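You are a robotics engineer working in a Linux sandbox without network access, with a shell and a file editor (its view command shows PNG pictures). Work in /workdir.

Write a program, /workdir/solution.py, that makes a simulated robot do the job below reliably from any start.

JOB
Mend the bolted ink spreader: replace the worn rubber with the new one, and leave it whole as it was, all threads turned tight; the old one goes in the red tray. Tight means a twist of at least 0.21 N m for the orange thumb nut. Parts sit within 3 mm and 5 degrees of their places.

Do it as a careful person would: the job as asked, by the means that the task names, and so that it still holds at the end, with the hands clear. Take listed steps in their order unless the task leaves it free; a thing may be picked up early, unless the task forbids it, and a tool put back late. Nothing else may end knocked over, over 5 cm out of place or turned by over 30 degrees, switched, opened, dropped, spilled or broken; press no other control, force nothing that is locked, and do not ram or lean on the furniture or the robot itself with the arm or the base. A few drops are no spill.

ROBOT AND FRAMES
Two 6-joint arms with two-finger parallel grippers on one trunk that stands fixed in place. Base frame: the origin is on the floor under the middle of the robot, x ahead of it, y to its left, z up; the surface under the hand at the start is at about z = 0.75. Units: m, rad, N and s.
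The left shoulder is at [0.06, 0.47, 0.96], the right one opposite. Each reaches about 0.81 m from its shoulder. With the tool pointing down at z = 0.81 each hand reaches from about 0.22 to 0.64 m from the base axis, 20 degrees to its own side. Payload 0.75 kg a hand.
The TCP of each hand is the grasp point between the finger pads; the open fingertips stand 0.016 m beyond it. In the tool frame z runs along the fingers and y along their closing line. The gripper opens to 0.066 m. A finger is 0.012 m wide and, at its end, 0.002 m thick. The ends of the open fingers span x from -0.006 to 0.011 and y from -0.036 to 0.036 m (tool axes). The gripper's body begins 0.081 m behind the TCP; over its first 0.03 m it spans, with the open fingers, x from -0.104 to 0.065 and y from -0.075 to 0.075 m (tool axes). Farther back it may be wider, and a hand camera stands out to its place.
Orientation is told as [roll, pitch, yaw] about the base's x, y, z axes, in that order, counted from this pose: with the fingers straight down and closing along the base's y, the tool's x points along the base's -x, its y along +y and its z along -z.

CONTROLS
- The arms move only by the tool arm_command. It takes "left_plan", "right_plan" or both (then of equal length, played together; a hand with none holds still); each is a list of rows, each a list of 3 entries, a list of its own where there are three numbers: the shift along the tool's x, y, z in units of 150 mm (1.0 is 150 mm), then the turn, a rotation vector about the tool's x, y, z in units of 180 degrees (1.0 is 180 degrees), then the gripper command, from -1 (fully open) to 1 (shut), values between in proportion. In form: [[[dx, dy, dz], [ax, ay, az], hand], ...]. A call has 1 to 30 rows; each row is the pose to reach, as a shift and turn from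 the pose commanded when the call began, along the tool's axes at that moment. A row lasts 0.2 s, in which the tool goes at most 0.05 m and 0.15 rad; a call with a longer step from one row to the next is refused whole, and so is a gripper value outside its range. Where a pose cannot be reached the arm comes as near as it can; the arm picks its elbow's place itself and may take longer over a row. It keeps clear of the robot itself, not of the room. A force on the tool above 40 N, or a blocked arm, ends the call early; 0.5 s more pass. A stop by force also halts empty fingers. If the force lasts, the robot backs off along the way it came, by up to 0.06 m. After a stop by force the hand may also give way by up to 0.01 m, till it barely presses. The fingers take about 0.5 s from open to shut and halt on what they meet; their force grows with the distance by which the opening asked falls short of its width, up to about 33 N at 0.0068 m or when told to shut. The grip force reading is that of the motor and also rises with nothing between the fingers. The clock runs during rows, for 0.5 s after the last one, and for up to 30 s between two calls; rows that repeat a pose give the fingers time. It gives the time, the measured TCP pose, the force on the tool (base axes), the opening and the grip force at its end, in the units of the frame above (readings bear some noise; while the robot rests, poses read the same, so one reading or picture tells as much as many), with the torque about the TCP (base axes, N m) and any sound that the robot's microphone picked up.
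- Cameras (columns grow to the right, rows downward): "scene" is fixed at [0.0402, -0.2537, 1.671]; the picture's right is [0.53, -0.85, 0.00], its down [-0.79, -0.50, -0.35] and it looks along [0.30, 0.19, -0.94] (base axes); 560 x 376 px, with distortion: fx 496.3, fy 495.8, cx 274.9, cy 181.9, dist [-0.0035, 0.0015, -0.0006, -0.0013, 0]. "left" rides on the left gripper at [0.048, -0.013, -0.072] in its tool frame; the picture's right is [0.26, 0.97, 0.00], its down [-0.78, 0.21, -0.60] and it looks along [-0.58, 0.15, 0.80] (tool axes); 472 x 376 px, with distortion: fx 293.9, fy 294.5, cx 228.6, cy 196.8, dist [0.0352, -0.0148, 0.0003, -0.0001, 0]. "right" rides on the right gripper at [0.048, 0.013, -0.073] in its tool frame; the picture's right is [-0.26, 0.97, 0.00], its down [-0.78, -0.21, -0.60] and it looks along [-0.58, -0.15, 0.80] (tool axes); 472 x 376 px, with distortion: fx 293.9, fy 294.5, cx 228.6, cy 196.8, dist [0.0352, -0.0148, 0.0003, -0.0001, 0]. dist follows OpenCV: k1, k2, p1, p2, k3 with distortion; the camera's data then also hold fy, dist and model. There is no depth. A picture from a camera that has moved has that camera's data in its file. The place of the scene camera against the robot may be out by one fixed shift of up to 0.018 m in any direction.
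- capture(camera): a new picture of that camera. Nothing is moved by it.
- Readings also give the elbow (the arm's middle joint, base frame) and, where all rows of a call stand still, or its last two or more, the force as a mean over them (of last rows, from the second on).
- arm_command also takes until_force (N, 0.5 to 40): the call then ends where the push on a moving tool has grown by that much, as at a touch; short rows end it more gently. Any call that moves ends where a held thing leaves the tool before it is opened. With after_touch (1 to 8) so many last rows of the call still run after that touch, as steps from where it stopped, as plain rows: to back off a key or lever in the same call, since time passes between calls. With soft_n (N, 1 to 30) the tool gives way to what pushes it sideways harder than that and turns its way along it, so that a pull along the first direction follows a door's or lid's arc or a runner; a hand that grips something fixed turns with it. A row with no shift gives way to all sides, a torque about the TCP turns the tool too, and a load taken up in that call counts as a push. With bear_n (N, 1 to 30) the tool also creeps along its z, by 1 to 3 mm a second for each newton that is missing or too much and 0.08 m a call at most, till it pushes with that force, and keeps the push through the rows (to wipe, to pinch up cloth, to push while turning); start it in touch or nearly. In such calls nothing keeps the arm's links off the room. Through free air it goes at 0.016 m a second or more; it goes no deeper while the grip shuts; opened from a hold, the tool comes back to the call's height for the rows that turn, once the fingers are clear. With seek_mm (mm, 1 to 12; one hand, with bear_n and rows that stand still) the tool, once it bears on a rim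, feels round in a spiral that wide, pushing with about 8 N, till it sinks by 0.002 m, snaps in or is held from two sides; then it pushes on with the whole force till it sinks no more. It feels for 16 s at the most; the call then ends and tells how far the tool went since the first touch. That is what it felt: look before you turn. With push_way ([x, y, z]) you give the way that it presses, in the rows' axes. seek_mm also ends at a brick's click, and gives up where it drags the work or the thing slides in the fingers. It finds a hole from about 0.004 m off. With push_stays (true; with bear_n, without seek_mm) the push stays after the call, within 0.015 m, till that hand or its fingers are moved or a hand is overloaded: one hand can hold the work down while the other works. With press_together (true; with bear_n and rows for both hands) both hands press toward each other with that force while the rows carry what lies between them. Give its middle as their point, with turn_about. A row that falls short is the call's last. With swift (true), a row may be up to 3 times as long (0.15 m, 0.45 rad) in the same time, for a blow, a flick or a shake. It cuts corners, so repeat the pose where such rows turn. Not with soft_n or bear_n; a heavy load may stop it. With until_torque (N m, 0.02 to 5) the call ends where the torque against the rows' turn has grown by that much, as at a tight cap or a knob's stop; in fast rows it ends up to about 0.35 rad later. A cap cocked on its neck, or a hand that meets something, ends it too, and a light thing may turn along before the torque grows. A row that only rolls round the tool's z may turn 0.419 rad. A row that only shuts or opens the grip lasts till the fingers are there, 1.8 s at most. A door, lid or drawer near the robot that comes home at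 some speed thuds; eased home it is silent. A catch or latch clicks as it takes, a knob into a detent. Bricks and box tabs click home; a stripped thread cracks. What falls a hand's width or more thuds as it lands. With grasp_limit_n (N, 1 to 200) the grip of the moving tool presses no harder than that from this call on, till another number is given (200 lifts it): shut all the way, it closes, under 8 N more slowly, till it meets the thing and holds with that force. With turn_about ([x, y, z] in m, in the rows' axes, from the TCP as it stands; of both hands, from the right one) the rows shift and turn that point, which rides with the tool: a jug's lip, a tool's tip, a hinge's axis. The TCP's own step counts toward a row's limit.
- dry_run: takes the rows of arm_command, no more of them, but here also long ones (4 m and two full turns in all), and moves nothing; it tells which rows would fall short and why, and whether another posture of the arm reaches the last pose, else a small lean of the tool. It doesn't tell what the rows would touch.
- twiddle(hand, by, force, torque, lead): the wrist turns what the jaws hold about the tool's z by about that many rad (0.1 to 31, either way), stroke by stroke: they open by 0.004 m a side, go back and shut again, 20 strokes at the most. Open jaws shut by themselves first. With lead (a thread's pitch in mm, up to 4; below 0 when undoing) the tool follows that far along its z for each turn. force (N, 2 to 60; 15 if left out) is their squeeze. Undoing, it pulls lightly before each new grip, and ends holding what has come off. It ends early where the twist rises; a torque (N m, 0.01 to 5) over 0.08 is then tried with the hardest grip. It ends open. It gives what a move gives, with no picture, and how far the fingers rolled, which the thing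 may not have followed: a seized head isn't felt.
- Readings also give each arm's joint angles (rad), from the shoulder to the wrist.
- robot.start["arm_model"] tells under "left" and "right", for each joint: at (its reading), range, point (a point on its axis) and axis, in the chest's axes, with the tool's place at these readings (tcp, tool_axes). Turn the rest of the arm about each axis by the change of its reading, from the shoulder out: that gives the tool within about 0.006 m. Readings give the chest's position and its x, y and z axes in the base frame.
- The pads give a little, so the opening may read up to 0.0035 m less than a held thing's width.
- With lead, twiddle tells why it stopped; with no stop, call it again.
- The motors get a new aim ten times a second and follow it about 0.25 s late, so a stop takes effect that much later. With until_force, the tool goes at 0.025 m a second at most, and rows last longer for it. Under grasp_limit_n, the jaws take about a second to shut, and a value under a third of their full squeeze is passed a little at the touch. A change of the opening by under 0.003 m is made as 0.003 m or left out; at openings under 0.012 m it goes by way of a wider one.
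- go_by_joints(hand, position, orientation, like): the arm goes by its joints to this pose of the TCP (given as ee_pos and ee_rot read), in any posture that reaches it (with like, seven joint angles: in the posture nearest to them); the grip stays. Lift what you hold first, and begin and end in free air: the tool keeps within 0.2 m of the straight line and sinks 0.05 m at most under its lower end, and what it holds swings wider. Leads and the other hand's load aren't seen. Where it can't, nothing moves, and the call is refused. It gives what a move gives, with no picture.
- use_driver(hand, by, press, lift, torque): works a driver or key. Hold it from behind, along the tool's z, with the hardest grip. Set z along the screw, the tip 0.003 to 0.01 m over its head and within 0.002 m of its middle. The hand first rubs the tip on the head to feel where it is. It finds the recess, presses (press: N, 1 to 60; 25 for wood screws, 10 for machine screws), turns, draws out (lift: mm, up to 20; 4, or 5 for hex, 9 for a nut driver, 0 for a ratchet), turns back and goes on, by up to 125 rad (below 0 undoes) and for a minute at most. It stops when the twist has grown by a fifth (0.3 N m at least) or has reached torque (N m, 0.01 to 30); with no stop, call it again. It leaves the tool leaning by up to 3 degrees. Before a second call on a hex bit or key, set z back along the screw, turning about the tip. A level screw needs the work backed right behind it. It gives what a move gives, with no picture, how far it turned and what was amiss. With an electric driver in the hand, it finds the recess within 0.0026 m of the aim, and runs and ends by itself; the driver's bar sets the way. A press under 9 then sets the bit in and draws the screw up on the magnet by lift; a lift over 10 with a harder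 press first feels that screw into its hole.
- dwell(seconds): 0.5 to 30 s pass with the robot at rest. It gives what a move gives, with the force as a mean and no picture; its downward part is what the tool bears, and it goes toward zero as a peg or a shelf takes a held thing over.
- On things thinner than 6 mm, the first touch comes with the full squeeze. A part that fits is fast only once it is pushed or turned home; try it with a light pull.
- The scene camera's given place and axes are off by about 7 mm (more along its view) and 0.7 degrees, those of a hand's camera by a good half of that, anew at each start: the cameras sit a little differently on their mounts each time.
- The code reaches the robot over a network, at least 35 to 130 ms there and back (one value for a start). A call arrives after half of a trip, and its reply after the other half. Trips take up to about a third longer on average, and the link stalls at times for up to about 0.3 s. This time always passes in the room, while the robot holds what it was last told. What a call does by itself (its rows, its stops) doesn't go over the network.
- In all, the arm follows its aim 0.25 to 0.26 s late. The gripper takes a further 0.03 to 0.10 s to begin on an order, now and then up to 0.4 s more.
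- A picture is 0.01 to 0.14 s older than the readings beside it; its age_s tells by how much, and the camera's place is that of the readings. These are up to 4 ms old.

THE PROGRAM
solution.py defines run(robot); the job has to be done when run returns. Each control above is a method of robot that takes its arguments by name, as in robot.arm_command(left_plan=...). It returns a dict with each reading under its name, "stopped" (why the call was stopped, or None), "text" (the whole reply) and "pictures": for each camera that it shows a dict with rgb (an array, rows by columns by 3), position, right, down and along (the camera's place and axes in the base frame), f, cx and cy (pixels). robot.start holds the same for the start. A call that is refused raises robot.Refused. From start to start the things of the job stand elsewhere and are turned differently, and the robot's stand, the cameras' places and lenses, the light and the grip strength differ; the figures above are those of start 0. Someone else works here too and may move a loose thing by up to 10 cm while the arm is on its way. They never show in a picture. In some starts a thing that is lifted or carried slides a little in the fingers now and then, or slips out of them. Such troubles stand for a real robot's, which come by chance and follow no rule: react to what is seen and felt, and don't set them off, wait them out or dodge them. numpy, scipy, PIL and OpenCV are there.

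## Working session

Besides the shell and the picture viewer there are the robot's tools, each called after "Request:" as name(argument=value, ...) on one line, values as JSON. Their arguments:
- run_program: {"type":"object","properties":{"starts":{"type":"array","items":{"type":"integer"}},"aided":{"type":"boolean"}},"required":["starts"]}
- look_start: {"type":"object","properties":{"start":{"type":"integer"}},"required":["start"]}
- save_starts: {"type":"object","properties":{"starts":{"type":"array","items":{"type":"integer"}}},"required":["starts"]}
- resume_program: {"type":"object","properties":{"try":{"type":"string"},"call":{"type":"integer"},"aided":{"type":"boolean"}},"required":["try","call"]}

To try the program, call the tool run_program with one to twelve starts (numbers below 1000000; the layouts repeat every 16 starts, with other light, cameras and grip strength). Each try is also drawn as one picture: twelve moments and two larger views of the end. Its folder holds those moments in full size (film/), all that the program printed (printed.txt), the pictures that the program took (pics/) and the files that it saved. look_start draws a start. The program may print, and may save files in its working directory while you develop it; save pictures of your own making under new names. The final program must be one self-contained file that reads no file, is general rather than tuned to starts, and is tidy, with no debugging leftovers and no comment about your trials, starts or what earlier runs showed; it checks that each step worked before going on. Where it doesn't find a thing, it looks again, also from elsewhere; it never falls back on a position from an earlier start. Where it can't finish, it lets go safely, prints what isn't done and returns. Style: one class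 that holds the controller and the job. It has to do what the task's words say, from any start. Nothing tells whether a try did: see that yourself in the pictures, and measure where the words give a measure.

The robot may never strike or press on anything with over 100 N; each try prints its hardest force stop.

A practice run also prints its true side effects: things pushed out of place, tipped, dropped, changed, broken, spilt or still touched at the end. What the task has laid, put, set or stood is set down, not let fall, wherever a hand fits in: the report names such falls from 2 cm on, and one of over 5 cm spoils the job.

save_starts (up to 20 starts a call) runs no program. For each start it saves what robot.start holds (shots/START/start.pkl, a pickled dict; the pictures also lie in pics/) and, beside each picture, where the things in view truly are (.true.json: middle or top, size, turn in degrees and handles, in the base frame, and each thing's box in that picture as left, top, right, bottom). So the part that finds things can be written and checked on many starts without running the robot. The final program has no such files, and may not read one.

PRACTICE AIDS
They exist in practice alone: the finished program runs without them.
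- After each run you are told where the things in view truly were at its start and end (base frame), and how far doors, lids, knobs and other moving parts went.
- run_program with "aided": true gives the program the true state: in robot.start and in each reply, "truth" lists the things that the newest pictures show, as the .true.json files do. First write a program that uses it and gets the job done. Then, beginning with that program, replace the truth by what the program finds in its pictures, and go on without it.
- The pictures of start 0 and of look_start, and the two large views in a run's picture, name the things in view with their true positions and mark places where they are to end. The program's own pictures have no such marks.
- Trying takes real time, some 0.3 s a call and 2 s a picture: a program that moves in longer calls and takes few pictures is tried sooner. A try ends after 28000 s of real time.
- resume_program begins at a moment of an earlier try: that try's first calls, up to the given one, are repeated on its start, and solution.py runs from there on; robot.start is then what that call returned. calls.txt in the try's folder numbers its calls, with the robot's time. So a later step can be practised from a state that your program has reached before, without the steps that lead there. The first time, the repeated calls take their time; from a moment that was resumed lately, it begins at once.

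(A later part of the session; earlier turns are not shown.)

View /workdir/v/a.png

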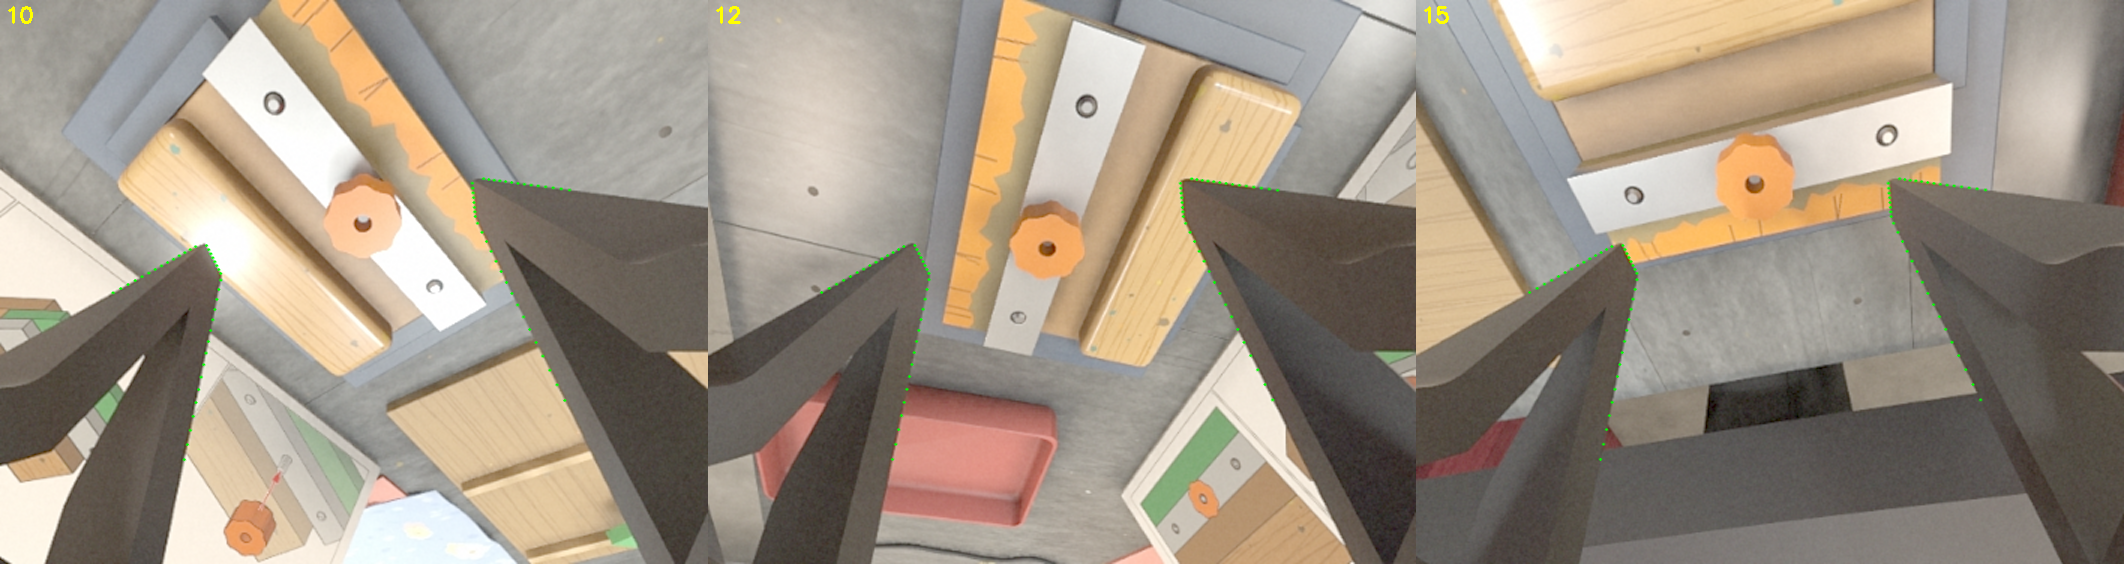

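```bash
cd /workdir/dev; wc -l *.py | tail -80; cat c2_look.py
```

```text
    12 e7.py
    27 e8.py
    37 e9.py
     5 ed.py
    54 fit0.py
    23 kin.py
    74 p1_geo.py
   252 p2_vis.py
    55 p3_shapes.py
   130 p4_kin.py
   127 p5_things.py
    22 play.py
    11 plot.py
    10 sh.py
     7 sh2.py
    10 t1.py
    36 t10.py
    14 t11.py
    18 t12.py
    22 t13.py
    18 t14.py
    11 t15.py
    19 t16.py
    26 t17.py
    35 t18.py
    16 t19.py
    13 t2.py
    15 t20.py
    19 t21.py
    11 t22.py
     8 t23.py
    36 t24.py
    36 t25.py
     9 t26.py
    16 t27.py
    10 t28.py
    13 t29.py
    20 t3.py
    10 t30.py
    28 t31.py
    22 t32.py
    16 t33.py
     7 t34.py
     6 t35.py
     9 t36.py
     8 t37.py
    26 t38.py
    22 t39.py
    34 t4.py
    12 t40.py
    22 t41.py
    19 t42.py
     4 t43.py
     8 t44.py
    12 t45.py
     4 t46.py
    19 t47.py
    31 t48.py
    16 t49.py
    42 t5.py
    15 t50.py
    17 t51.py
     7 t52.py
    25 t53.py
    18 t54.py
    12 t55.py
    15 t56.py
     8 t57.py
    12 t58.py
     9 t59.py
    14 t6.py
    15 t60.py
    19 t61.py
    14 t6b.py
    11 t7.py
    24 t8.py
    10 t9.py
    31 tools.py
     4 z_run.py
  5022 total

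    # ------------------------------------------------------------ looking

    def view_of(self, arm, picture):
        """A hand camera's picture, with the camera's true place and the fingers masked out."""
        view = make_view(picture)
        if arm.fingers is None or arm.fingers.match < 0.85 and not arm.held:
            given, shape = inverse(view.camera) @ self.read_pose(arm), finger_shape(self.width(arm))
            guesses = search(view, shape, [shift(z=depth * MM) @ given for depth in (-6, 0, 6)], 40, 5)
            fit = max((refine(view, shape, guess, given, firm(4 * MM, 0.005)) for guess in guesses),
                      key=lambda found: found.match)
            if arm.fingers is None or fit.match > arm.fingers.match:
                arm.fingers, arm.mount = fit, inverse(fit.place)
        view.joints, view.camera, arm.view = self.joints(arm), self.tool(arm) @ arm.mount, view
        for body in finger_bodies(self.width(arm)):
            cover(view, carry(inverse(arm.mount), body))
        return view

    def look(self, arm):
        """Take a picture; what the hand holds is measured in it and then masked out."""
        view = self.view_of(arm, self.call("capture", camera=arm.side)["pictures"][arm.side])
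        if arm.held:
            shape = arm.held.shape
            if arm.held is self.worn or arm.held is self.new:
                shape = squeezed(shape, self.width(arm) + 0.6 * MM)
            view.held = fit_near(view, shape, self.tool(arm) @ arm.hold, arm.held.sway)
            if view.held:
                arm.hold = arm.mount @ view.held.place
            cover(view, carry(inverse(arm.mount) @ arm.hold, arm.held.corners))
        return view

    def sight(self, thing, view, doubt, around=None):
        """Find a thing in a view: where it was, or else anywhere round a spot."""
        fits, most = [], thing.most_doubt
        if thing is self.tray:
            view = silhouettes(view, RED)
        if thing.frame is not None:
            fits.append(fit_near(view, thing.shape, thing.frame, np.minimum(doubt, most))
                        or doubt[0] > CLOSE[0] and fit_near(view, thing.shape, thing.frame, CLOSE))
        if around is not None and not any(fit and fit.match > 0.85 for fit in fits):
            heights = (0.0,) if thing is self.spreader or thing is self.tray else (0.008, 0.035)
            fits += [fit_wide(view, thing.shape, shift(*around, height), np.minimum(LOOSE, most)) for height in heights]
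        fit = best_of(fit for fit in fits if fit and self.may_lie_at(thing, fit.frame))
        if fit:
            thing.frame, thing.sure = levelled(fit.frame) if thing is self.tray else fit.frame, True
        return fit

    def sight_leaning(self, thing, view, rival):
        """Find a slab leaning on the spreader, if that fits the view clearly better than a rival fit does."""
        least = max(0.77, rival.match + 0.04) if rival else 0.77
        fits = (fit_near(view, thing.shape, frame, LEANING) for frame in thing.leanings)
        fit = best_of(fit for fit in fits if fit and fit.match > least and fit.share > 0.6)
        if fit:
            thing.frame = fit.frame
        return fit

    def may_lie_at(self, thing, frame):
        """Whether a place is on the bench, and not among the leaflet's drawings behind the jig."""
        x, y, z = frame[:3, 3]
        drawn = thing is not self.spreader and x > 0.11 and abs(y + 0.03) < 0.2
        return -0.04 < z < 0.07 and x > BENCH_FRONT + thing.shape.radius / 2 and not drawn

    def best_view(self, arm, marks, choices, used):
        """Of (cost, pose) choices, a reachable one that shows the marks and differs from those used."""
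        here = self.tool(arm)

        def cost(choice):
            price, target = choice
            seen = in_open_view(arm.view, project(arm.view, carry(inverse(target @ arm.mount), marks))).mean()
            alike = sum(np.exp(-length(gap(other, target) / ([0.08] * 3 + [0.9] * 3)) ** 2) for other in used)
            return (price - 6 * seen + 4 * alike + 100 * leaflet_overlap(target)
                    + 0.1 * length(gap(here, target)[3:]))

        return next((target for _, target in sorted(choices, key=cost)
                     if leaflet_overlap(target) < 0.01 and over_bench(arm, target) and within_reach(arm, target)), None)

    def viewpoint(self, arm, marks, height, used):
        """A pose for the empty hand to look at these marks from."""
        choices = [(8 * (abs(back - 0.02) + rise),
                    shift(*marks.mean(0)) @ hand_pose(0, 0, height + rise, yaw) @ shift(x=back))
                   for yaw in np.arange(24) * np.pi / 12 for back in (0.0, 0.03, 0.07, 0.12, 0.16, 0.2)
                   for rise in (0.0, 0.03, 0.06)]
        return self.best_view(arm, marks, choices, used)

    def look_round(self, thing, spot, used):
        """Look for a thing round a spot, with the nearer hand that can; returns the share of it that is seen."""
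        marks = np.r_[spot, 0.015] + patch((-80, 0, 80), (-80, 0, 80), 0) * MM
        for arm in sorted(self.arms.values(), key=lambda arm: shoulder_span(arm, marks[4])):
            target = self.viewpoint(arm, marks, 0.13, used)
            if target is not None:
                used.append(target)
                self.travel(arm, target)
                view = self.look(arm)
                fit = self.sight(thing, view, LOOSE, spot)
                if length(spot) < 0.13 and not (fit and fit.match > 0.85):
                    fit = self.sight_leaning(thing, view, fit) or fit
                return fit.share if fit else 0.0
        return 0.0

    def seek(self, thing):
        """Look for a thing where it was, then round about, then all over the bench; a glimpse gets a second look."""
        spots = BENCH_SPOTS + [(-0.1, y) for y in (0.0, 0.15, -0.15, 0.3, -0.3)]
        if thing.frame is not None:
            steps = [(0, 0), (0, 0), (0, 0.11), (0, -0.11), (-0.09, 0), (0.09, 0)]
            spots = [thing.frame[:2, 3] + step for step in steps] + spots
        used = []
        for spot in spots:
            share = self.look_round(thing, spot, used)
            if 0 < share < thing.well_seen:
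                share = self.look_round(thing, thing.frame[:2, 3], used)
            thing.sure = share >= thing.well_seen
            if thing.sure:
                break
        return thing.sure

    def locate(self, thing):
        if not (thing.sure or self.seek(thing)):
            raise Trouble(f"the {thing.name} is nowhere to be seen")

    def survey(self):
        """Rough places of the spreader, the tray and the new rubber, from the first pictures."""
        pictures = self.robot.start["pictures"]
        views = [self.view_of(arm, pictures[side]) for side, arm in self.arms.items()] + [make_view(pictures["scene"])]
        views[2].camera = inverse(BENCH) @ views[2].camera
        reds = [silhouettes(view, RED) for view in views]
        for thing, height, sources in ((self.spreader, 0.0, views), (self.tray, 0.0, reds), (self.new, 0.012, views)):
            fits = (fit_wide(view, thing.shape, shift(x + 0.05, y, height), LOOSE)
                    for x, y in BENCH_SPOTS[:3] for view in sources)
            good = (fit.frame for fit in fits if fit and fit.match > 0.82 and fit.share > thing.well_seen)
            thing.frame = next(good, None)
        self.spreader.sure = self.spreader.frame is not None

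    def take_bearings(self, arm):
        """Look at the spreader from several sides and fit the arm's model to what is seen."""
        used, sightings = [], []
        for _ in range(7):
            target = self.viewpoint(arm, carry(self.spreader.frame, self.spreader.shape.marks), 0.085, used)
            if target is None:
                break
            used.append(target)
            self.travel(arm, target)
            fit = self.sight(self.spreader, self.look(arm), LOOSE, self.spreader.frame[:2, 3])
            if fit and fit.match > 0.75:
                sightings.append(fit)
                before = arm.base
                misfit = calibrate(arm, sightings)
                self.spreader.frame, used = np.eye(4), [arm.base @ inverse(before) @ target for target in used]
                if len(sightings) >= 3 and misfit < 6:
                    return
                if misfit >= 6:
                    sightings.pop(0)
        self.spreader.sure = False
        raise Trouble(f"the {arm.side} hand gets no good view of the spreader")

    def find_bearings(self):
        """Make the spreader the origin for both arms; the one nearer to it does most of the work."""
        self.locate(self.spreader)
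        origin = inverse(levelled(self.spreader.frame))
        for thing in (self.spreader, self.tray, self.new):
            if thing.frame is not None:
                thing.frame = origin @ (levelled(thing.frame) if thing is self.tray else thing.frame)
        for arm in self.arms.values():
            arm.base = origin @ arm.base
        self.main, helper = sorted(self.arms.values(), key=lambda arm: shoulder_span(arm, np.zeros(3)))
        self.take_bearings(helper)
        self.take_bearings(self.main)
        self.set_out()
```

```bash
cd /workdir/dev; cat c4_job.py
```

```text
    # ------------------------------------------------------------ the nut

    def nut_pose(self, arm, underside):
        """The tool round the nut on the stud, with the wrist rolled as it is."""
        height = self.spreader.frame[2, 3] + max(underside, NUT_HOME + 3 * MM) + self.nut.tips + 0.016
        return hand_pose(*self.nut.frame[:2, 3], height, heading(self.tool(arm)) + np.pi)

    def see_nut(self, arm):
        """Look at the nut on the stud from close above; returns the height of its underside."""
        self.open_to(arm, self.nut.opening)
        for attempt in range(2):
            self.travel(arm, shift(z=0.022) @ self.nut_pose(arm, NUT_HOME))
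            self.nut.sure = False
            if not (self.sight(self.nut, self.look(arm), NEAR) and self.lies_at(self.nut, self.nut_seat)):
                raise Trouble("the thumb nut is not seen on the stud")
            x, y, z = (inverse(self.spreader.frame) @ self.nut.frame)[:3, 3]
            if attempt or length((x, y)) < 4 * MM and z < STUD_TOP - 1.5 * MM:
                return z
            self.inspect(3)

    def grip_nut(self, arm, underside, wrist, force):
        """Wind the open hand back round the nut, clear of the bar, and grip the nut at the right height."""
        self.nut.sure = False
        for _ in range(4):
            self.open_to(arm, 0.04)
            if self.tool(arm)[2, 3] < self.nut_pose(arm, NUT_HOME)[2, 3] - 2.5 * MM:
                self.settle(arm, self.nut_pose(arm, NUT_FREE), 2 * MM, 2.5 * MM, tries=3)
            self.roll(arm, wrist - self.wrist(arm))
            target = self.nut_pose(arm, underside)
            if length(gap(self.tool(arm), target)[:3]) > 6 * MM:
                self.move(arm, target, 7 * MM)
            self.settle(arm, target, 1.0 * MM, 1.5 * MM, tries=4)
            self.shut(arm, force)
            if not self.holds(arm, self.nut):
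                break
            if -2.5 * MM < self.tool(arm)[2, 3] - target[2, 3] < 4.5 * MM:
                return
        raise Trouble("the thumb nut is not well between the fingers")

    def stroke(self, arm, angle, pace=0.41, **options):
        """Turn the gripped nut, bearing on it so that the hand cannot ride up; returns whether the twist stopped it."""
        self.bear(arm, 1)
        stopped = self.roll(arm, angle, pace, **options)
        if not stopped:
            self.bear(arm, -1)
        return stopped

    def nut_comes_off(self, arm):
        """Lift the gripped nut a little; if the spreader comes up with it, put it down again."""
        start, spreader = self.tool(arm), self.spreader.frame
        self.nut.frame = start @ inverse(hand_pose(0, 0, self.nut.tips + 0.016, np.pi / 2))
        self.take(arm, self.nut)
        self.draw_off(arm)
        seen = self.sight(self.spreader, self.check_hold(arm), NEAR)
        free = not seen or seen.frame[2, 3] - spreader[2, 3] < 3 * MM
        self.spreader.frame = spreader
        if not free:
            self.creep(arm, start, start[:3, 3] - self.tool(arm)[:3, 3])
            self.open_to(arm, 0.04)
        return free

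    def unscrew(self, arm):
        """Turn the nut off the stud, till the thread is run out or the nut balks at its end; ends holding it."""
        underside = max(NUT_HOME, self.see_nut(arm) - 1.5 * MM)
        for count in range(12):
            self.grip_nut(arm, min(underside, NUT_FREE), SWING, 15 if count else 200)
            limits = {"until_torque": 2 * SNUG} if underside > NUT_FREE - 2 * PITCH else {}
            balked = self.stroke(arm, -2 * SWING, **limits)
            underside += PITCH * SWING / np.pi
            if (balked or underside > NUT_FREE + 0.5 * PITCH) and self.nut_comes_off(arm):
                return
        raise Trouble("the thumb nut does not come off")

    def start_nut(self, arm, frame):
        """Lower the held nut over the stud; if it is seen to be down on the thread, turn it in before letting go."""
        self.thread_on(arm, frame)
        self.bear(arm, 1)
        self.look(arm)
        x, y, z = (self.tool(arm) @ arm.hold)[:3, 3]
        down = z < (NUT_FREE + STUD_TOP) / 2 and length((x, y) - frame[:2, 3]) < 4 * MM
        if not (down and self.roll(arm, min(3.0, SWING - self.wrist(arm)), until_torque=2 * SNUG)):
            self.bear(arm, -1)
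        return down

    def run_down(self, arm):
        """Turn the nut down with a light grip till it is snug, slowly toward the end."""
        underside = self.see_nut(arm)
        for _ in range(10):
            self.grip_nut(arm, underside, -SWING, 15)
            pace = 0.41 if underside > NUT_HOME + 2 * PITCH else 0.2
            if self.stroke(arm, 2 * SWING, pace, until_torque=SNUG) or self.twist(arm) > SNUG:
                return
            underside -= PITCH * SWING / np.pi
        raise Trouble("the thumb nut does not take its thread")

    def tighten(self, arm):
        """Turn the snug nut on in small steps, with the full grip, till the jerky twist has read tight three times."""
        if self.see_nut(arm) > NUT_HOME + 2.5 * MM:
            raise Trouble("the thumb nut binds before it is down")
        self.grip_nut(arm, NUT_HOME, min(self.wrist(arm), 0.0), 200)
        self.bear(arm, 1)
        twists = [0.0]
        for _ in range(40):
            self.roll(arm, 0.07 if max(twists[-2:]) < 0.75 * TIGHT else 0.035)
            twists.append(self.twist(arm))
            if sum(twist > TIGHT for twist in twists) == 3:
                self.bear(arm, -1)
                return
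        raise Trouble("the thumb nut does not get tight")

    def take_nut_off(self):
        if not self.working.held and self.lies_at(self.nut, self.nut_seat):
            self.spreader.shape, self.main.goal = spreader_shape(2), self.nut.rest
            self.unscrew(self.main)
        self.bring(self.nut, self.nut.rest)

    def put_nut_on(self):
        self.bring(self.nut, self.nut_seat)
        self.run_down(self.main)
        self.tighten(self.main)
        self.see_nut(self.main)

    # ------------------------------------------------------------ the handle

    def reseat(self, arm):
        """Slide the handle, which has ridden up on the jig's blocks, back till it drops between them."""
        frame, middle = self.spreader.frame, np.array([0.031, 0, 0.013])
        self.handle.frame = frame @ shift(0.056, 0, 0.025)
        ways = sorted(self.grips(self.handle, self.handle.frame), key=lambda way: way[0])
        grips = [self.handle.frame @ grip for _, grip in ways]
        grip = next((grip for grip in grips if within_reach(arm, self.raised(arm, grip))), None)
        if grip is None:
            raise Trouble("the handle is out of reach")
        self.open_to(arm, self.handle.opening)
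        self.travel(arm, grip)
        self.settle(arm, self.raised(arm, grip), 1 * MM, 3 * MM)
        self.move(arm, grip, 7 * MM)
        self.shut(arm, 10)
        off = (carry(frame, middle) - middle) * [1, 1, 0]
        back = shift(*middle - 1.5 * MM * unit(off)) @ spin(z=-heading(frame)) @ shift(*-middle - off)
        self.move(arm, back @ grip, 1.5 * MM)
        self.open_to(arm, self.handle.opening)
        self.rise(arm)

    def inspect(self, layers):
        """See that the spreader, with this many parts on it, sits in its jig."""
        arm, used, self.spreader.shape = self.main, [], spreader_shape(layers)
        for _ in range(4):
            target = self.viewpoint(arm, carry(self.spreader.frame, self.spreader.shape.marks), 0.085, used)
            if target is None:
                break
            used.append(target)
            self.travel(arm, target)
            if self.sight(self.spreader, self.look(arm), NEAR):
                if np.all(np.abs(gap(shift(z=NUT_HOME), self.spreader.frame @ shift(z=NUT_HOME))) < SEATED):
                    self.spreader.frame = levelled(self.spreader.frame @ shift(z=NUT_HOME))
                    return
                if len(used) > 1:
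                    self.reseat(arm)
        raise Trouble("the spreader is not seen sitting in its jig")

    def prepare_for(self, part):
        """Inspect the spreader before a part goes on, unless that part lies astray on it and hides it."""
        layers = (self.new, self.bar, self.nut).index(part)
        self.spreader.shape = spreader_shape(layers)
        if length(part.frame[:2, 3]) > 0.08:
            self.inspect(layers)

    # ------------------------------------------------------------ the whole

    def set_out(self):
        """Where the parts are, where they are to go, and where they rest meanwhile, in front of the jig."""
        side = 1 if self.main.side == "left" else -1
        bench = SimpleNamespace(name="bench", shape=None, frame=np.eye(4), sure=True)
        self.nut.rest = make_goal(bench, turns_of(shift(-0.1, 0.075 * side), 8), (20, 20, 6, 200, 200, 500))
        self.bar.rest = make_goal(bench, turns_of(shift(-0.1, -0.025 * side), 2), (15, 15, 6, 100, 150, 200))
        self.bar_on_edge.rest = self.bar.rest
        self.worn.rest = self.new.rest = make_goal(self.bar, turns_of(shift(z=0.01), 2), np.zeros(6))
        self.in_tray = make_goal(self.tray, turns_of(shift(z=0.004) @ spin(z=np.pi / 2), 2), (33, 22, 6, 70, 120, 500))
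        self.rubber_seat = make_goal(self.spreader, [shift(-0.011, 0, 0.025)], (2.5, 2.5, 2.5, 30, 60, 35), 2.5)
        self.bar_seat = make_goal(self.spreader, turns_of(shift(z=0.034), 2), (2.5, 2.5, 2.5, 30, 80, 35))
        self.nut_seat = make_goal(self.spreader, turns_of(shift(z=NUT_FREE), 8), (11, 11, 15, 300, 300, 500))
        self.worn.frame, self.bar.frame = self.rubber_seat.places[0], self.bar_seat.places[0]
        self.nut.frame = shift(z=NUT_HOME)
        self.worn.sure = self.bar.sure = self.nut.sure = True

    def steps(self):
        return [("look over the bench", self.survey),
                ("find the spreader", self.find_bearings),
                ("take the thumb nut off", self.take_nut_off),
                ("check the spreader", lambda: self.inspect(2)),
                ("take the clamp bar off", lambda: self.bring_bar(self.bar.rest)),
                ("check the spreader", lambda: self.inspect(1)),
                ("lay the worn rubber in the red tray", lambda: self.bring(self.worn, self.in_tray)),
                ("put the new rubber on", lambda: self.bring(self.new, self.rubber_seat)),
                ("put the clamp bar on", lambda: self.bring_bar(self.bar_seat)),
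                ("screw the thumb nut on tight", self.put_nut_on),
                ("check the whole spreader", lambda: self.inspect(3))]

    def persist(self, step):
        """Do a step, beginning it anew after each mishap; returns whether it got done."""
        for attempt in range(12):
            try:
                if attempt and self.working:
                    self.recover(self.working)
                step()
                return True
            except (Trouble, self.robot.Refused) as error:
                self.note(error)
        return False

    def note(self, error):
        print("Mishap:", error)

    def stand_back(self):
        """Set down what is still held and take the hand away."""
        arm = self.working
        if arm is None:
            return
        if arm.held:
            self.set_down(arm)
        self.open_to(arm, max(0.04, self.width(arm)))
        self.park(arm)

    def mend(self):
        steps = self.steps()
        while steps and self.persist(steps[0][1]):
            steps.pop(0)
        self.persist(self.stand_back)
        if steps:
            print("Not done:", "; ".join(words for words, _ in steps))
        else:
            print("The spreader is mended and the worn rubber lies in the red tray.")
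```

```bash
cd /workdir/dev; cat t61.py; cat t60.py; cat c3_hand.py
```

```text
from dv import *
import json, PIL.Image, time
from scipy.spatial.transform import Rotation
def first(run,side):
    p=f'{run}/pics/000_{side}.json'; d=json.load(open(p)); d['rgb']=np.array(PIL.Image.open(p[:-4]+'png').convert('RGB')); v=make_view(d); v.rgb=d['rgb']; return v
L=load('046_start204'); V=views('046_start204'); ims=[]
R={}; RD={}
for n,c,k,r in L:
    R.update(r); RD[n]=dict(R)
for n,v in V.items():
    if v.side=='right' and n<24:
        r=RD[n]; axes=Rotation.from_euler("xyz", r['right_ee_rot']).as_matrix(); T=pose(axes@DOWNWARD[:3,:3], r['right_ee_pos'])
        given=inverse(v.given)@T; shape=finger_shape(v.width); v.covered[:]=0; t=time.time()
        gs=search(v,shape,[shift(z=d*MM)@spin(z=a)@given for d in range(-15,16,3) for a in (-.06,-.03,0,.03,.06)],50,12)
        fs=sorted([refine(v,shape,g,given,firm(8*MM,.03)) for g in gs],key=lambda f:-f.match)[:2]
        print(n,'%.1fs'%(time.time()-t),' | '.join('%.2f %s cam %s'%(f.match,gap(given,f.place)*1000,gap(inverse(given),inverse(f.place))*1000) for f in fs))
        ims.append(dots(v,shape,fs[0].place,s=1.5,gamma=.5))
sheet(ims[:3],3)
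print(inverse(given)[:3,3]*1000)
from dv import *
from scipy.spatial.transform import Rotation
L=load('046_start204'); V=views('046_start204'); ims=[]
R={}; RD={}
for n,c,k,r in L:
    R.update(r); RD[n]=dict(R)
for n,v in V.items():
    if v.side=='right' and n<45:
        r=RD[n]; axes=Rotation.from_euler("xyz", r['right_ee_rot']).as_matrix(); T=pose(axes@DOWNWARD[:3,:3], r['right_ee_pos'])
        given=inverse(v.given)@T; shape=finger_shape(v.width); v.covered[:]=0
        gs=search(v,shape,[shift(z=d*MM)@given for d in (-6,0,6)],40,5)
        fs=[refine(v,shape,g,given,firm(4*MM,.005)) for g in gs]
        print(n,'w %.0f'%(v.width*1000),'used',gap(given,inverse(v.mount))*1000,' | '.join('%.2f %s'%(f.match,gap(given,f.place)[:3]*1000) for f in fs))
        im=dots(v,shape,inverse(v.mount),s=1.5,gamma=.5); im=dots(v,shape,given,s=1.5,im=im,col=(0,0,255)); ims.append(im)
sheet(ims[:6],3)

    # ------------------------------------------------------------ handling

    def crowding(self, part, points):
        """How many millimetres these points reach into the things round a part."""
        things = (self.spreader, self.tray, self.nut, self.bar, self.worn, self.new)
        return max(intrusion(points, thing) for thing in things if thing is not part and thing.frame is not None) / MM

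    def grips(self, part, frame):
        """Ways to hold a part that lies at a frame, as (cost, the tool's pose in the part's frame)."""
        symmetry, alongs, back = (8, [0.0], 0.0) if part is self.nut else (2, np.arange(-4, 5) * 0.01, 3 * MM)
        ways = [(abs(along) / 0.02 + abs(lean) / 0.15,
                 turned @ shift(y=along, z=part.tips + 5 * MM * abs(lean)) @ spin(x=lean)
                 @ hand_pose(0, 0, 0.016, np.pi / 2) @ shift(x=-back))
                for turned in turns_of(np.eye(4), symmetry) for along in alongs for lean in np.arange(-3, 4) * 0.12]
        sweep = finger_sweep(part)
        return [(price + self.crowding(part, carry(frame @ grip, sweep)), grip) for price, grip in ways]

    def drag(self, part, way):
        """Press the shut fingertips on a part and draw it along a level way."""
        top = part.frame @ shift(z=part.shape.top)
        choices = [(arm, levelled(top, top[2, 3] + 2 * MM) @ hand_pose(0, 0, 0.016, yaw) @ shift(x=-4 * MM))
                   for arm in (self.working, self.other(self.working)) for yaw in (np.pi / 2, -np.pi / 2)]
        arm, target = min(choices, key=lambda choice: (not within_reach(*choice), leaflet_overlap(choice[1])))
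        part.sure = False
        self.travel(arm, target)
        self.shut(arm)
        self.move(arm, target, 0.01)
        self.settle(arm, target, 1.5 * MM, 2 * MM, tries=4)
        slide = gap(target, shift(*way) @ target)
        self.command(arm, [slide * max(0, row) / 12 for row in range(-10, 13)], bear_n=4)
        self.rise(arm)
        self.open_to(arm, 0.066)

    def make_room(self, part):
        """If a part lies so near something that the fingers have no room, drag it clear; returns whether it did."""
        def cost(way):
            frame = shift(*way) @ part.frame
            return (min(price for price, _ in self.grips(part, frame))
                    + self.crowding(part, carry(frame, part.shape.spots * [1, 1, 0.5])))

        ways = np.array([(0.025, 0, 0), (-0.025, 0, 0), (0, 0.04, 0), (0, -0.04, 0)]) @ levelled(part.frame)[:3, :3].T
        way = min(ways, key=cost)
        helps = part.frame[2, 3] < 0.02 and cost(way) < cost(np.zeros(3)) - 2
        if helps:
            self.drag(part, way)
        return helps

    def plan_tipping(self, part, upright):
        """An arm and a grip for a slab that is to stand upright here, and its tilted pose at its resting place."""
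        ends = [levelled(part.rest.base.frame @ place, 2 * MM) @ shift(x=-part.width / 2) @ spin(y=0.55)
                @ shift(z=part.width / 2) for place in part.rest.places]
        grips = [shift(y=along) @ hand_pose(0, 0, 0.014, yaw) @ shift(x=-3 * MM)
                 for along in np.arange(-6, 7) * 6 * MM for yaw in (np.pi / 2, -np.pi / 2)]
        sweep = finger_sweep(SimpleNamespace(width=part.shape.top, opening=part.opening))
        choices = [(abs(grip[1, 3]) / 0.02 + self.crowding(part, carry(upright @ grip, sweep))
                    + 100 * leaflet_overlap(upright @ grip) + 0.1 * length(gap(upright, end)[3:])
                    + 0.3 * (arm is not self.working), arm, grip, end)
                   for arm in self.arms.values() for grip in grips for end in ends]
        for _, arm, grip, end in sorted(choices, key=lambda choice: choice[0]):
            if all(within_reach(arm, shift(z=rise) @ frame @ grip) for frame in (upright, end) for rise in (0, 0.06)):
                return arm, grip, end
        raise Trouble(f"the {part.name} is out of reach")

    def lay_flat(self, part):
        """Lift a slab that leans steeply by its upper edge, and tip it over at its resting place, the same face up."""
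        slope = max(turns_of(part.frame @ shift(z=part.shape.top / 2), 2), key=lambda twin: twin[2, 0])
        upright = levelled(slope, slope[2, 3]) @ shift(x=max(0.0, part.width * slope[2, 2] - 0.0235))
        part.sure = False
        arm, grip, end = self.plan_tipping(part, upright)
        target, lift = upright @ grip, shift(z=0.055)
        self.travel(arm, target)
        self.open_to(arm, part.opening)
        self.settle(arm, self.raised(arm, target), 1.5 * MM, 3 * MM)
        self.move(arm, target, 7 * MM)
        self.settle(arm, target, 1.5 * MM, 2 * MM, tries=2)
        self.shut(arm, 20)
        with suppress(Trouble):  # as the slab swings upright the fingers close further, which can stop the arm
            self.move(arm, shift(z=0.025) @ target, 5 * MM)
        self.shut(arm)
        self.move(arm, lift @ target, 7 * MM)
        if self.width(arm) < 4 * MM:
            raise Trouble(f"the {part.name} was not gripped")
        self.move(arm, lift @ levelled(end, upright[2, 3]) @ grip)
        arm.hold, part.frame = inverse(grip), levelled(end, part.rest.places[0][2, 3])
        self.lay(arm, end)
        self.open_to(arm, self.width(arm) + 0.012)
        self.move(arm, self.tool(arm) @ shift(z=-0.035), 7 * MM)
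        self.open_to(arm, 0.066)

    def plan(self, part, goal):
        """The handiest arm and grip to take a part to a goal in one go; None if there is none."""
        choices = []
        for price, grip in self.grips(part, part.frame):
            start = part.frame @ grip
            price += sum(3 * np.exp(-length(gap(other, start) / ([0.015] * 3 + [0.5] * 3)) ** 2)
                         for _, other in part.failed)
            for place in goal.places:
                end = goal.base.frame @ place @ grip
                overlap = max(leaflet_overlap(start), leaflet_overlap(end))
                turning = 0.1 * length(gap(start, end)[3:])
                choices += [(price + 100 * overlap + turning + 0.3 * (arm is not self.working)
                             + 0.5 * sum(side == arm.side for side, _ in part.failed)
                             + (part is self.nut and arm is not self.main)
                             + 0.05 * length(gap(self.tool(arm), start)[3:])
                             + 10 * max(0.0, shoulder_span(arm, end[:3, 3]) - 0.55), arm, grip, place)
                            for arm in self.arms.values() if overlap < 0.035]
        for price, arm, grip, place in sorted(choices, key=lambda choice: choice[0]):
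            poses = [frame @ grip for frame in (part.frame, goal.base.frame @ place)]
            if price <= goal.limit + 3 * len(part.failed) and all(
                    within_reach(arm, shift(z=rise) @ target) for target in poses for rise in (0, 0.1 - target[2, 3])):
                return arm, grip
        return None

    def holds(self, arm, part):
        return abs(self.width(arm) + 1.5 * MM - part.width) < 3.5 * MM

    def pick(self, arm, part, grip):
        """Look at a part from close above, grip it, lift it and measure how it lies in the hand."""
        expected, part.sure = part.frame, False
        self.travel(arm, shift(z=0.045) @ expected @ grip @ shift(x=0.01))
        if not self.sight(part, self.look(arm), NEAR, expected[:2, 3]):
            raise Trouble(f"the {part.name} is not where it was")
        twins = turns_of(part.frame, round(2 * np.pi / part.shape.headings))
        part.frame = min(twins, key=lambda twin: length(gap(expected, twin)))
        if length((part.frame - expected)[:3, 3]) > 0.02 or length(gap(expected, part.frame)[3:]) > 0.4:
            raise Trouble(f"the {part.name} has moved")
        target, part.sure = part.frame @ grip, False
        part.failed.append((arm.side, target))
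        self.open_to(arm, part.opening)
        above = target @ shift(z=-0.014)
        self.move(arm, above, 0.015)
        self.settle(arm, above, 2 * MM, 2 * MM)
        if gap(above, self.tool(arm))[2] < -6 * MM:
            raise Trouble(f"something is in the way to the {part.name}")
        self.move(arm, target, 7 * MM)
        self.settle(arm, target, 1 * MM, 1 * MM, tries=5)
        if not self.sight(part, self.look(arm), CLOSE):
            raise Trouble(f"the {part.name} is not between the fingers")
        part.sure = False
        if gap(part.frame @ grip, self.tool(arm))[2] < -4 * MM:
            raise Trouble(f"the fingers do not get down beside the {part.name}")
        self.shut(arm, 15 if part is self.nut else 200)
        if not self.holds(arm, part):
            raise Trouble(f"the {part.name} was not gripped")
        self.take(arm, part)
        self.rise(arm)
        self.check_hold(arm)
        part.failed.pop()

    def take(self, arm, part):
        """Note how a part that has just been gripped lies in the hand."""
        arm.held, arm.hold, arm.misses = part, inverse(self.tool(arm)) @ part.frame, 0
        arm.hold[1, 3] = 0.0

    def check_hold(self, arm):
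        view = self.look(arm)
        if not (self.holds(arm, arm.held) and view.held):
            raise Trouble(f"the {arm.held.name} is not well in the hand")
        return view

    def handiest(self, arm, goal):
        """The place of a goal that the hand reaches best, as it holds the part."""
        def cost(place):
            target = goal.base.frame @ place @ inverse(arm.hold)
            return (10 * (not within_reach(arm, target)) + 100 * leaflet_overlap(target)
                    + 0.1 * length(gap(self.tool(arm), target)[3:]))

        return min(goal.places, key=cost)

    def face_goal(self, arm, base, place):
        """Bring the held part beside its place on a base, and measure both in one picture."""
        used = []
        for attempt in range(4):
            over = self.raised(arm, base.frame @ place @ inverse(arm.hold))
            if base.shape is None:
                self.travel(arm, over)
                self.check_hold(arm)
                return
            choices = [(10 * length((x, y, z)), shift(x, y, z) @ over) for z in (0, 0.03, 0.06)
                       for x in np.arange(-4, 5) * 0.015 for y in np.arange(-3, 4) * 0.02]
            target = self.best_view(arm, carry(base.frame, base.shape.marks), choices, used)
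            if target is None:
                break
            used.append(target)
            self.travel(arm, target)
            expected, view = base.frame[:2, 3], self.check_hold(arm)
            if base is self.spreader:
                seen = self.sight(base, view, NEAR if attempt > 1 else IN_JIG)
            else:
                seen = self.sight(base, view, NEAR, expected if attempt else None)
            if seen and length(base.frame[:2, 3] - expected) < 0.02:
                return
        base.sure = base is self.spreader
        raise Trouble(f"the {base.name} is not seen")

    def lay(self, arm, frame):
        """Lower the held part to a frame; returns whether it got there."""
        target = frame @ inverse(arm.hold)
        self.travel(arm, target)
        self.move(arm, shift(z=0.012) @ target, 0.015)
        self.settle(arm, shift(z=0.012) @ target, 2 * MM, 2 * MM, tries=2)
        self.move(arm, shift(z=-1.5 * MM) @ target, 4 * MM)
        return length((self.tool(arm) - target)[:3, 3]) < 0.01

    def thread_on(self, arm, frame):
        """Lower the held part over the posts to a frame; returns whether it got there."""
        target, upward = frame @ inverse(arm.hold), frame[:3, 2]
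        rise = STUD_TOP + 3.5 * MM - frame[2, 3]
        above = shift(*upward * rise) @ target
        self.move(arm, shift(z=6 * MM) @ above, 0.015)
        self.move(arm, above, 0.015)
        self.settle(arm, above, 0.5 * MM, tries=8)
        self.creep(arm, shift(z=-1.5 * MM) @ target, -upward * (rise + 1.5 * MM))
        return self.tool(arm)[2, 3] - target[2, 3] < 7 * MM

    def let_go(self, arm):
        part = arm.held
        part.frame = self.tool(arm) @ arm.hold
        self.open_to(arm, part.opening)
        self.rise(arm)

    def set_down(self, arm):
        """Lay the held part at its resting place, by feel alone."""
        rest = arm.held.rest
        self.lay(arm, rest.base.frame @ self.handiest(arm, rest))
        self.let_go(arm)

    def put(self, arm, goal):
        """Put the held part at a goal and see where it has come to lie."""
        part, place = arm.held, self.handiest(arm, goal)
        self.face_goal(arm, goal.base, place)
        lower = self.start_nut if goal is self.nut_seat else self.thread_on if goal.base is self.spreader else self.lay
        if not lower(arm, goal.base.frame @ place):
            raise Trouble(f"the {part.name} does not get down to its place on the {goal.base.name}")
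        self.let_go(arm)
        self.sight(part, self.look(arm), NEAR)
        goal.base.sure = goal.base is not self.tray

    def lies_at(self, part, goal):
        """Whether a part lies at a goal; it is looked for first if that is in doubt."""
        self.locate(part)
        self.locate(goal.base)
        return any(np.all(np.abs(gap(goal.base.frame @ place, part.frame)) < goal.leeway) for place in goal.places)

    def bring(self, part, goal):
        """Take a part to a goal, by way of its resting place if no hand reaches both ends."""
        for _ in range(4):
            arm = self.working
            if not arm.held:
                if self.lies_at(part, goal):
                    return
                if part.leanings and abs(part.frame[2, 0]) > 0.55:
                    self.lay_flat(part)
                    continue
                if self.make_room(part):
                    continue
                leg, found = goal, self.plan(part, goal)
                if not found:
                    leg, found = part.rest, self.plan(part, part.rest)
                if not found:
                    part.sure = False
                    raise Trouble(f"the {part.name} is out of reach")
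                if leg.base is self.spreader:
                    self.prepare_for(part)
                arm, grip = found
                arm.goal = leg
                self.pick(arm, part, grip)
            self.put(arm, arm.goal)
        if not self.lies_at(part, goal):
            raise Trouble(f"the {part.name} does not stay in its place")

    def bring_bar(self, goal):
        """Take the bar to a goal. If a fall has left it on its edge, it is first tipped over at its resting place."""
        bar, upright = self.bar, self.bar_on_edge
        if not (self.working.held or bar.sure or self.seek(bar)):
            bar.frame, upright.frame, upright.sure = None, shift(0.024, 0, 0.025), False
            self.bring(upright, upright.rest)
            self.drag(upright, (0.016, 0, 0))
            bar.frame = upright.frame
        self.bring(bar, goal)

    def recover(self, arm):
        """After a mishap: lift the hand clear; open it if it is empty, set down a load that keeps failing."""
        self.command(arm, [np.zeros(6)] * 3)
        if arm.held and self.width(arm) > 6 * MM:
            arm.misses += 1
            if arm.misses >= 3:
                self.set_down(arm)
        else:
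            if arm.held:
                arm.held.frame = levelled(self.tool(arm) @ arm.hold, 0.01)
            self.open_to(arm, min(0.066, max(0.04, self.width(arm) + 0.012)))
        self.rise(arm)
```

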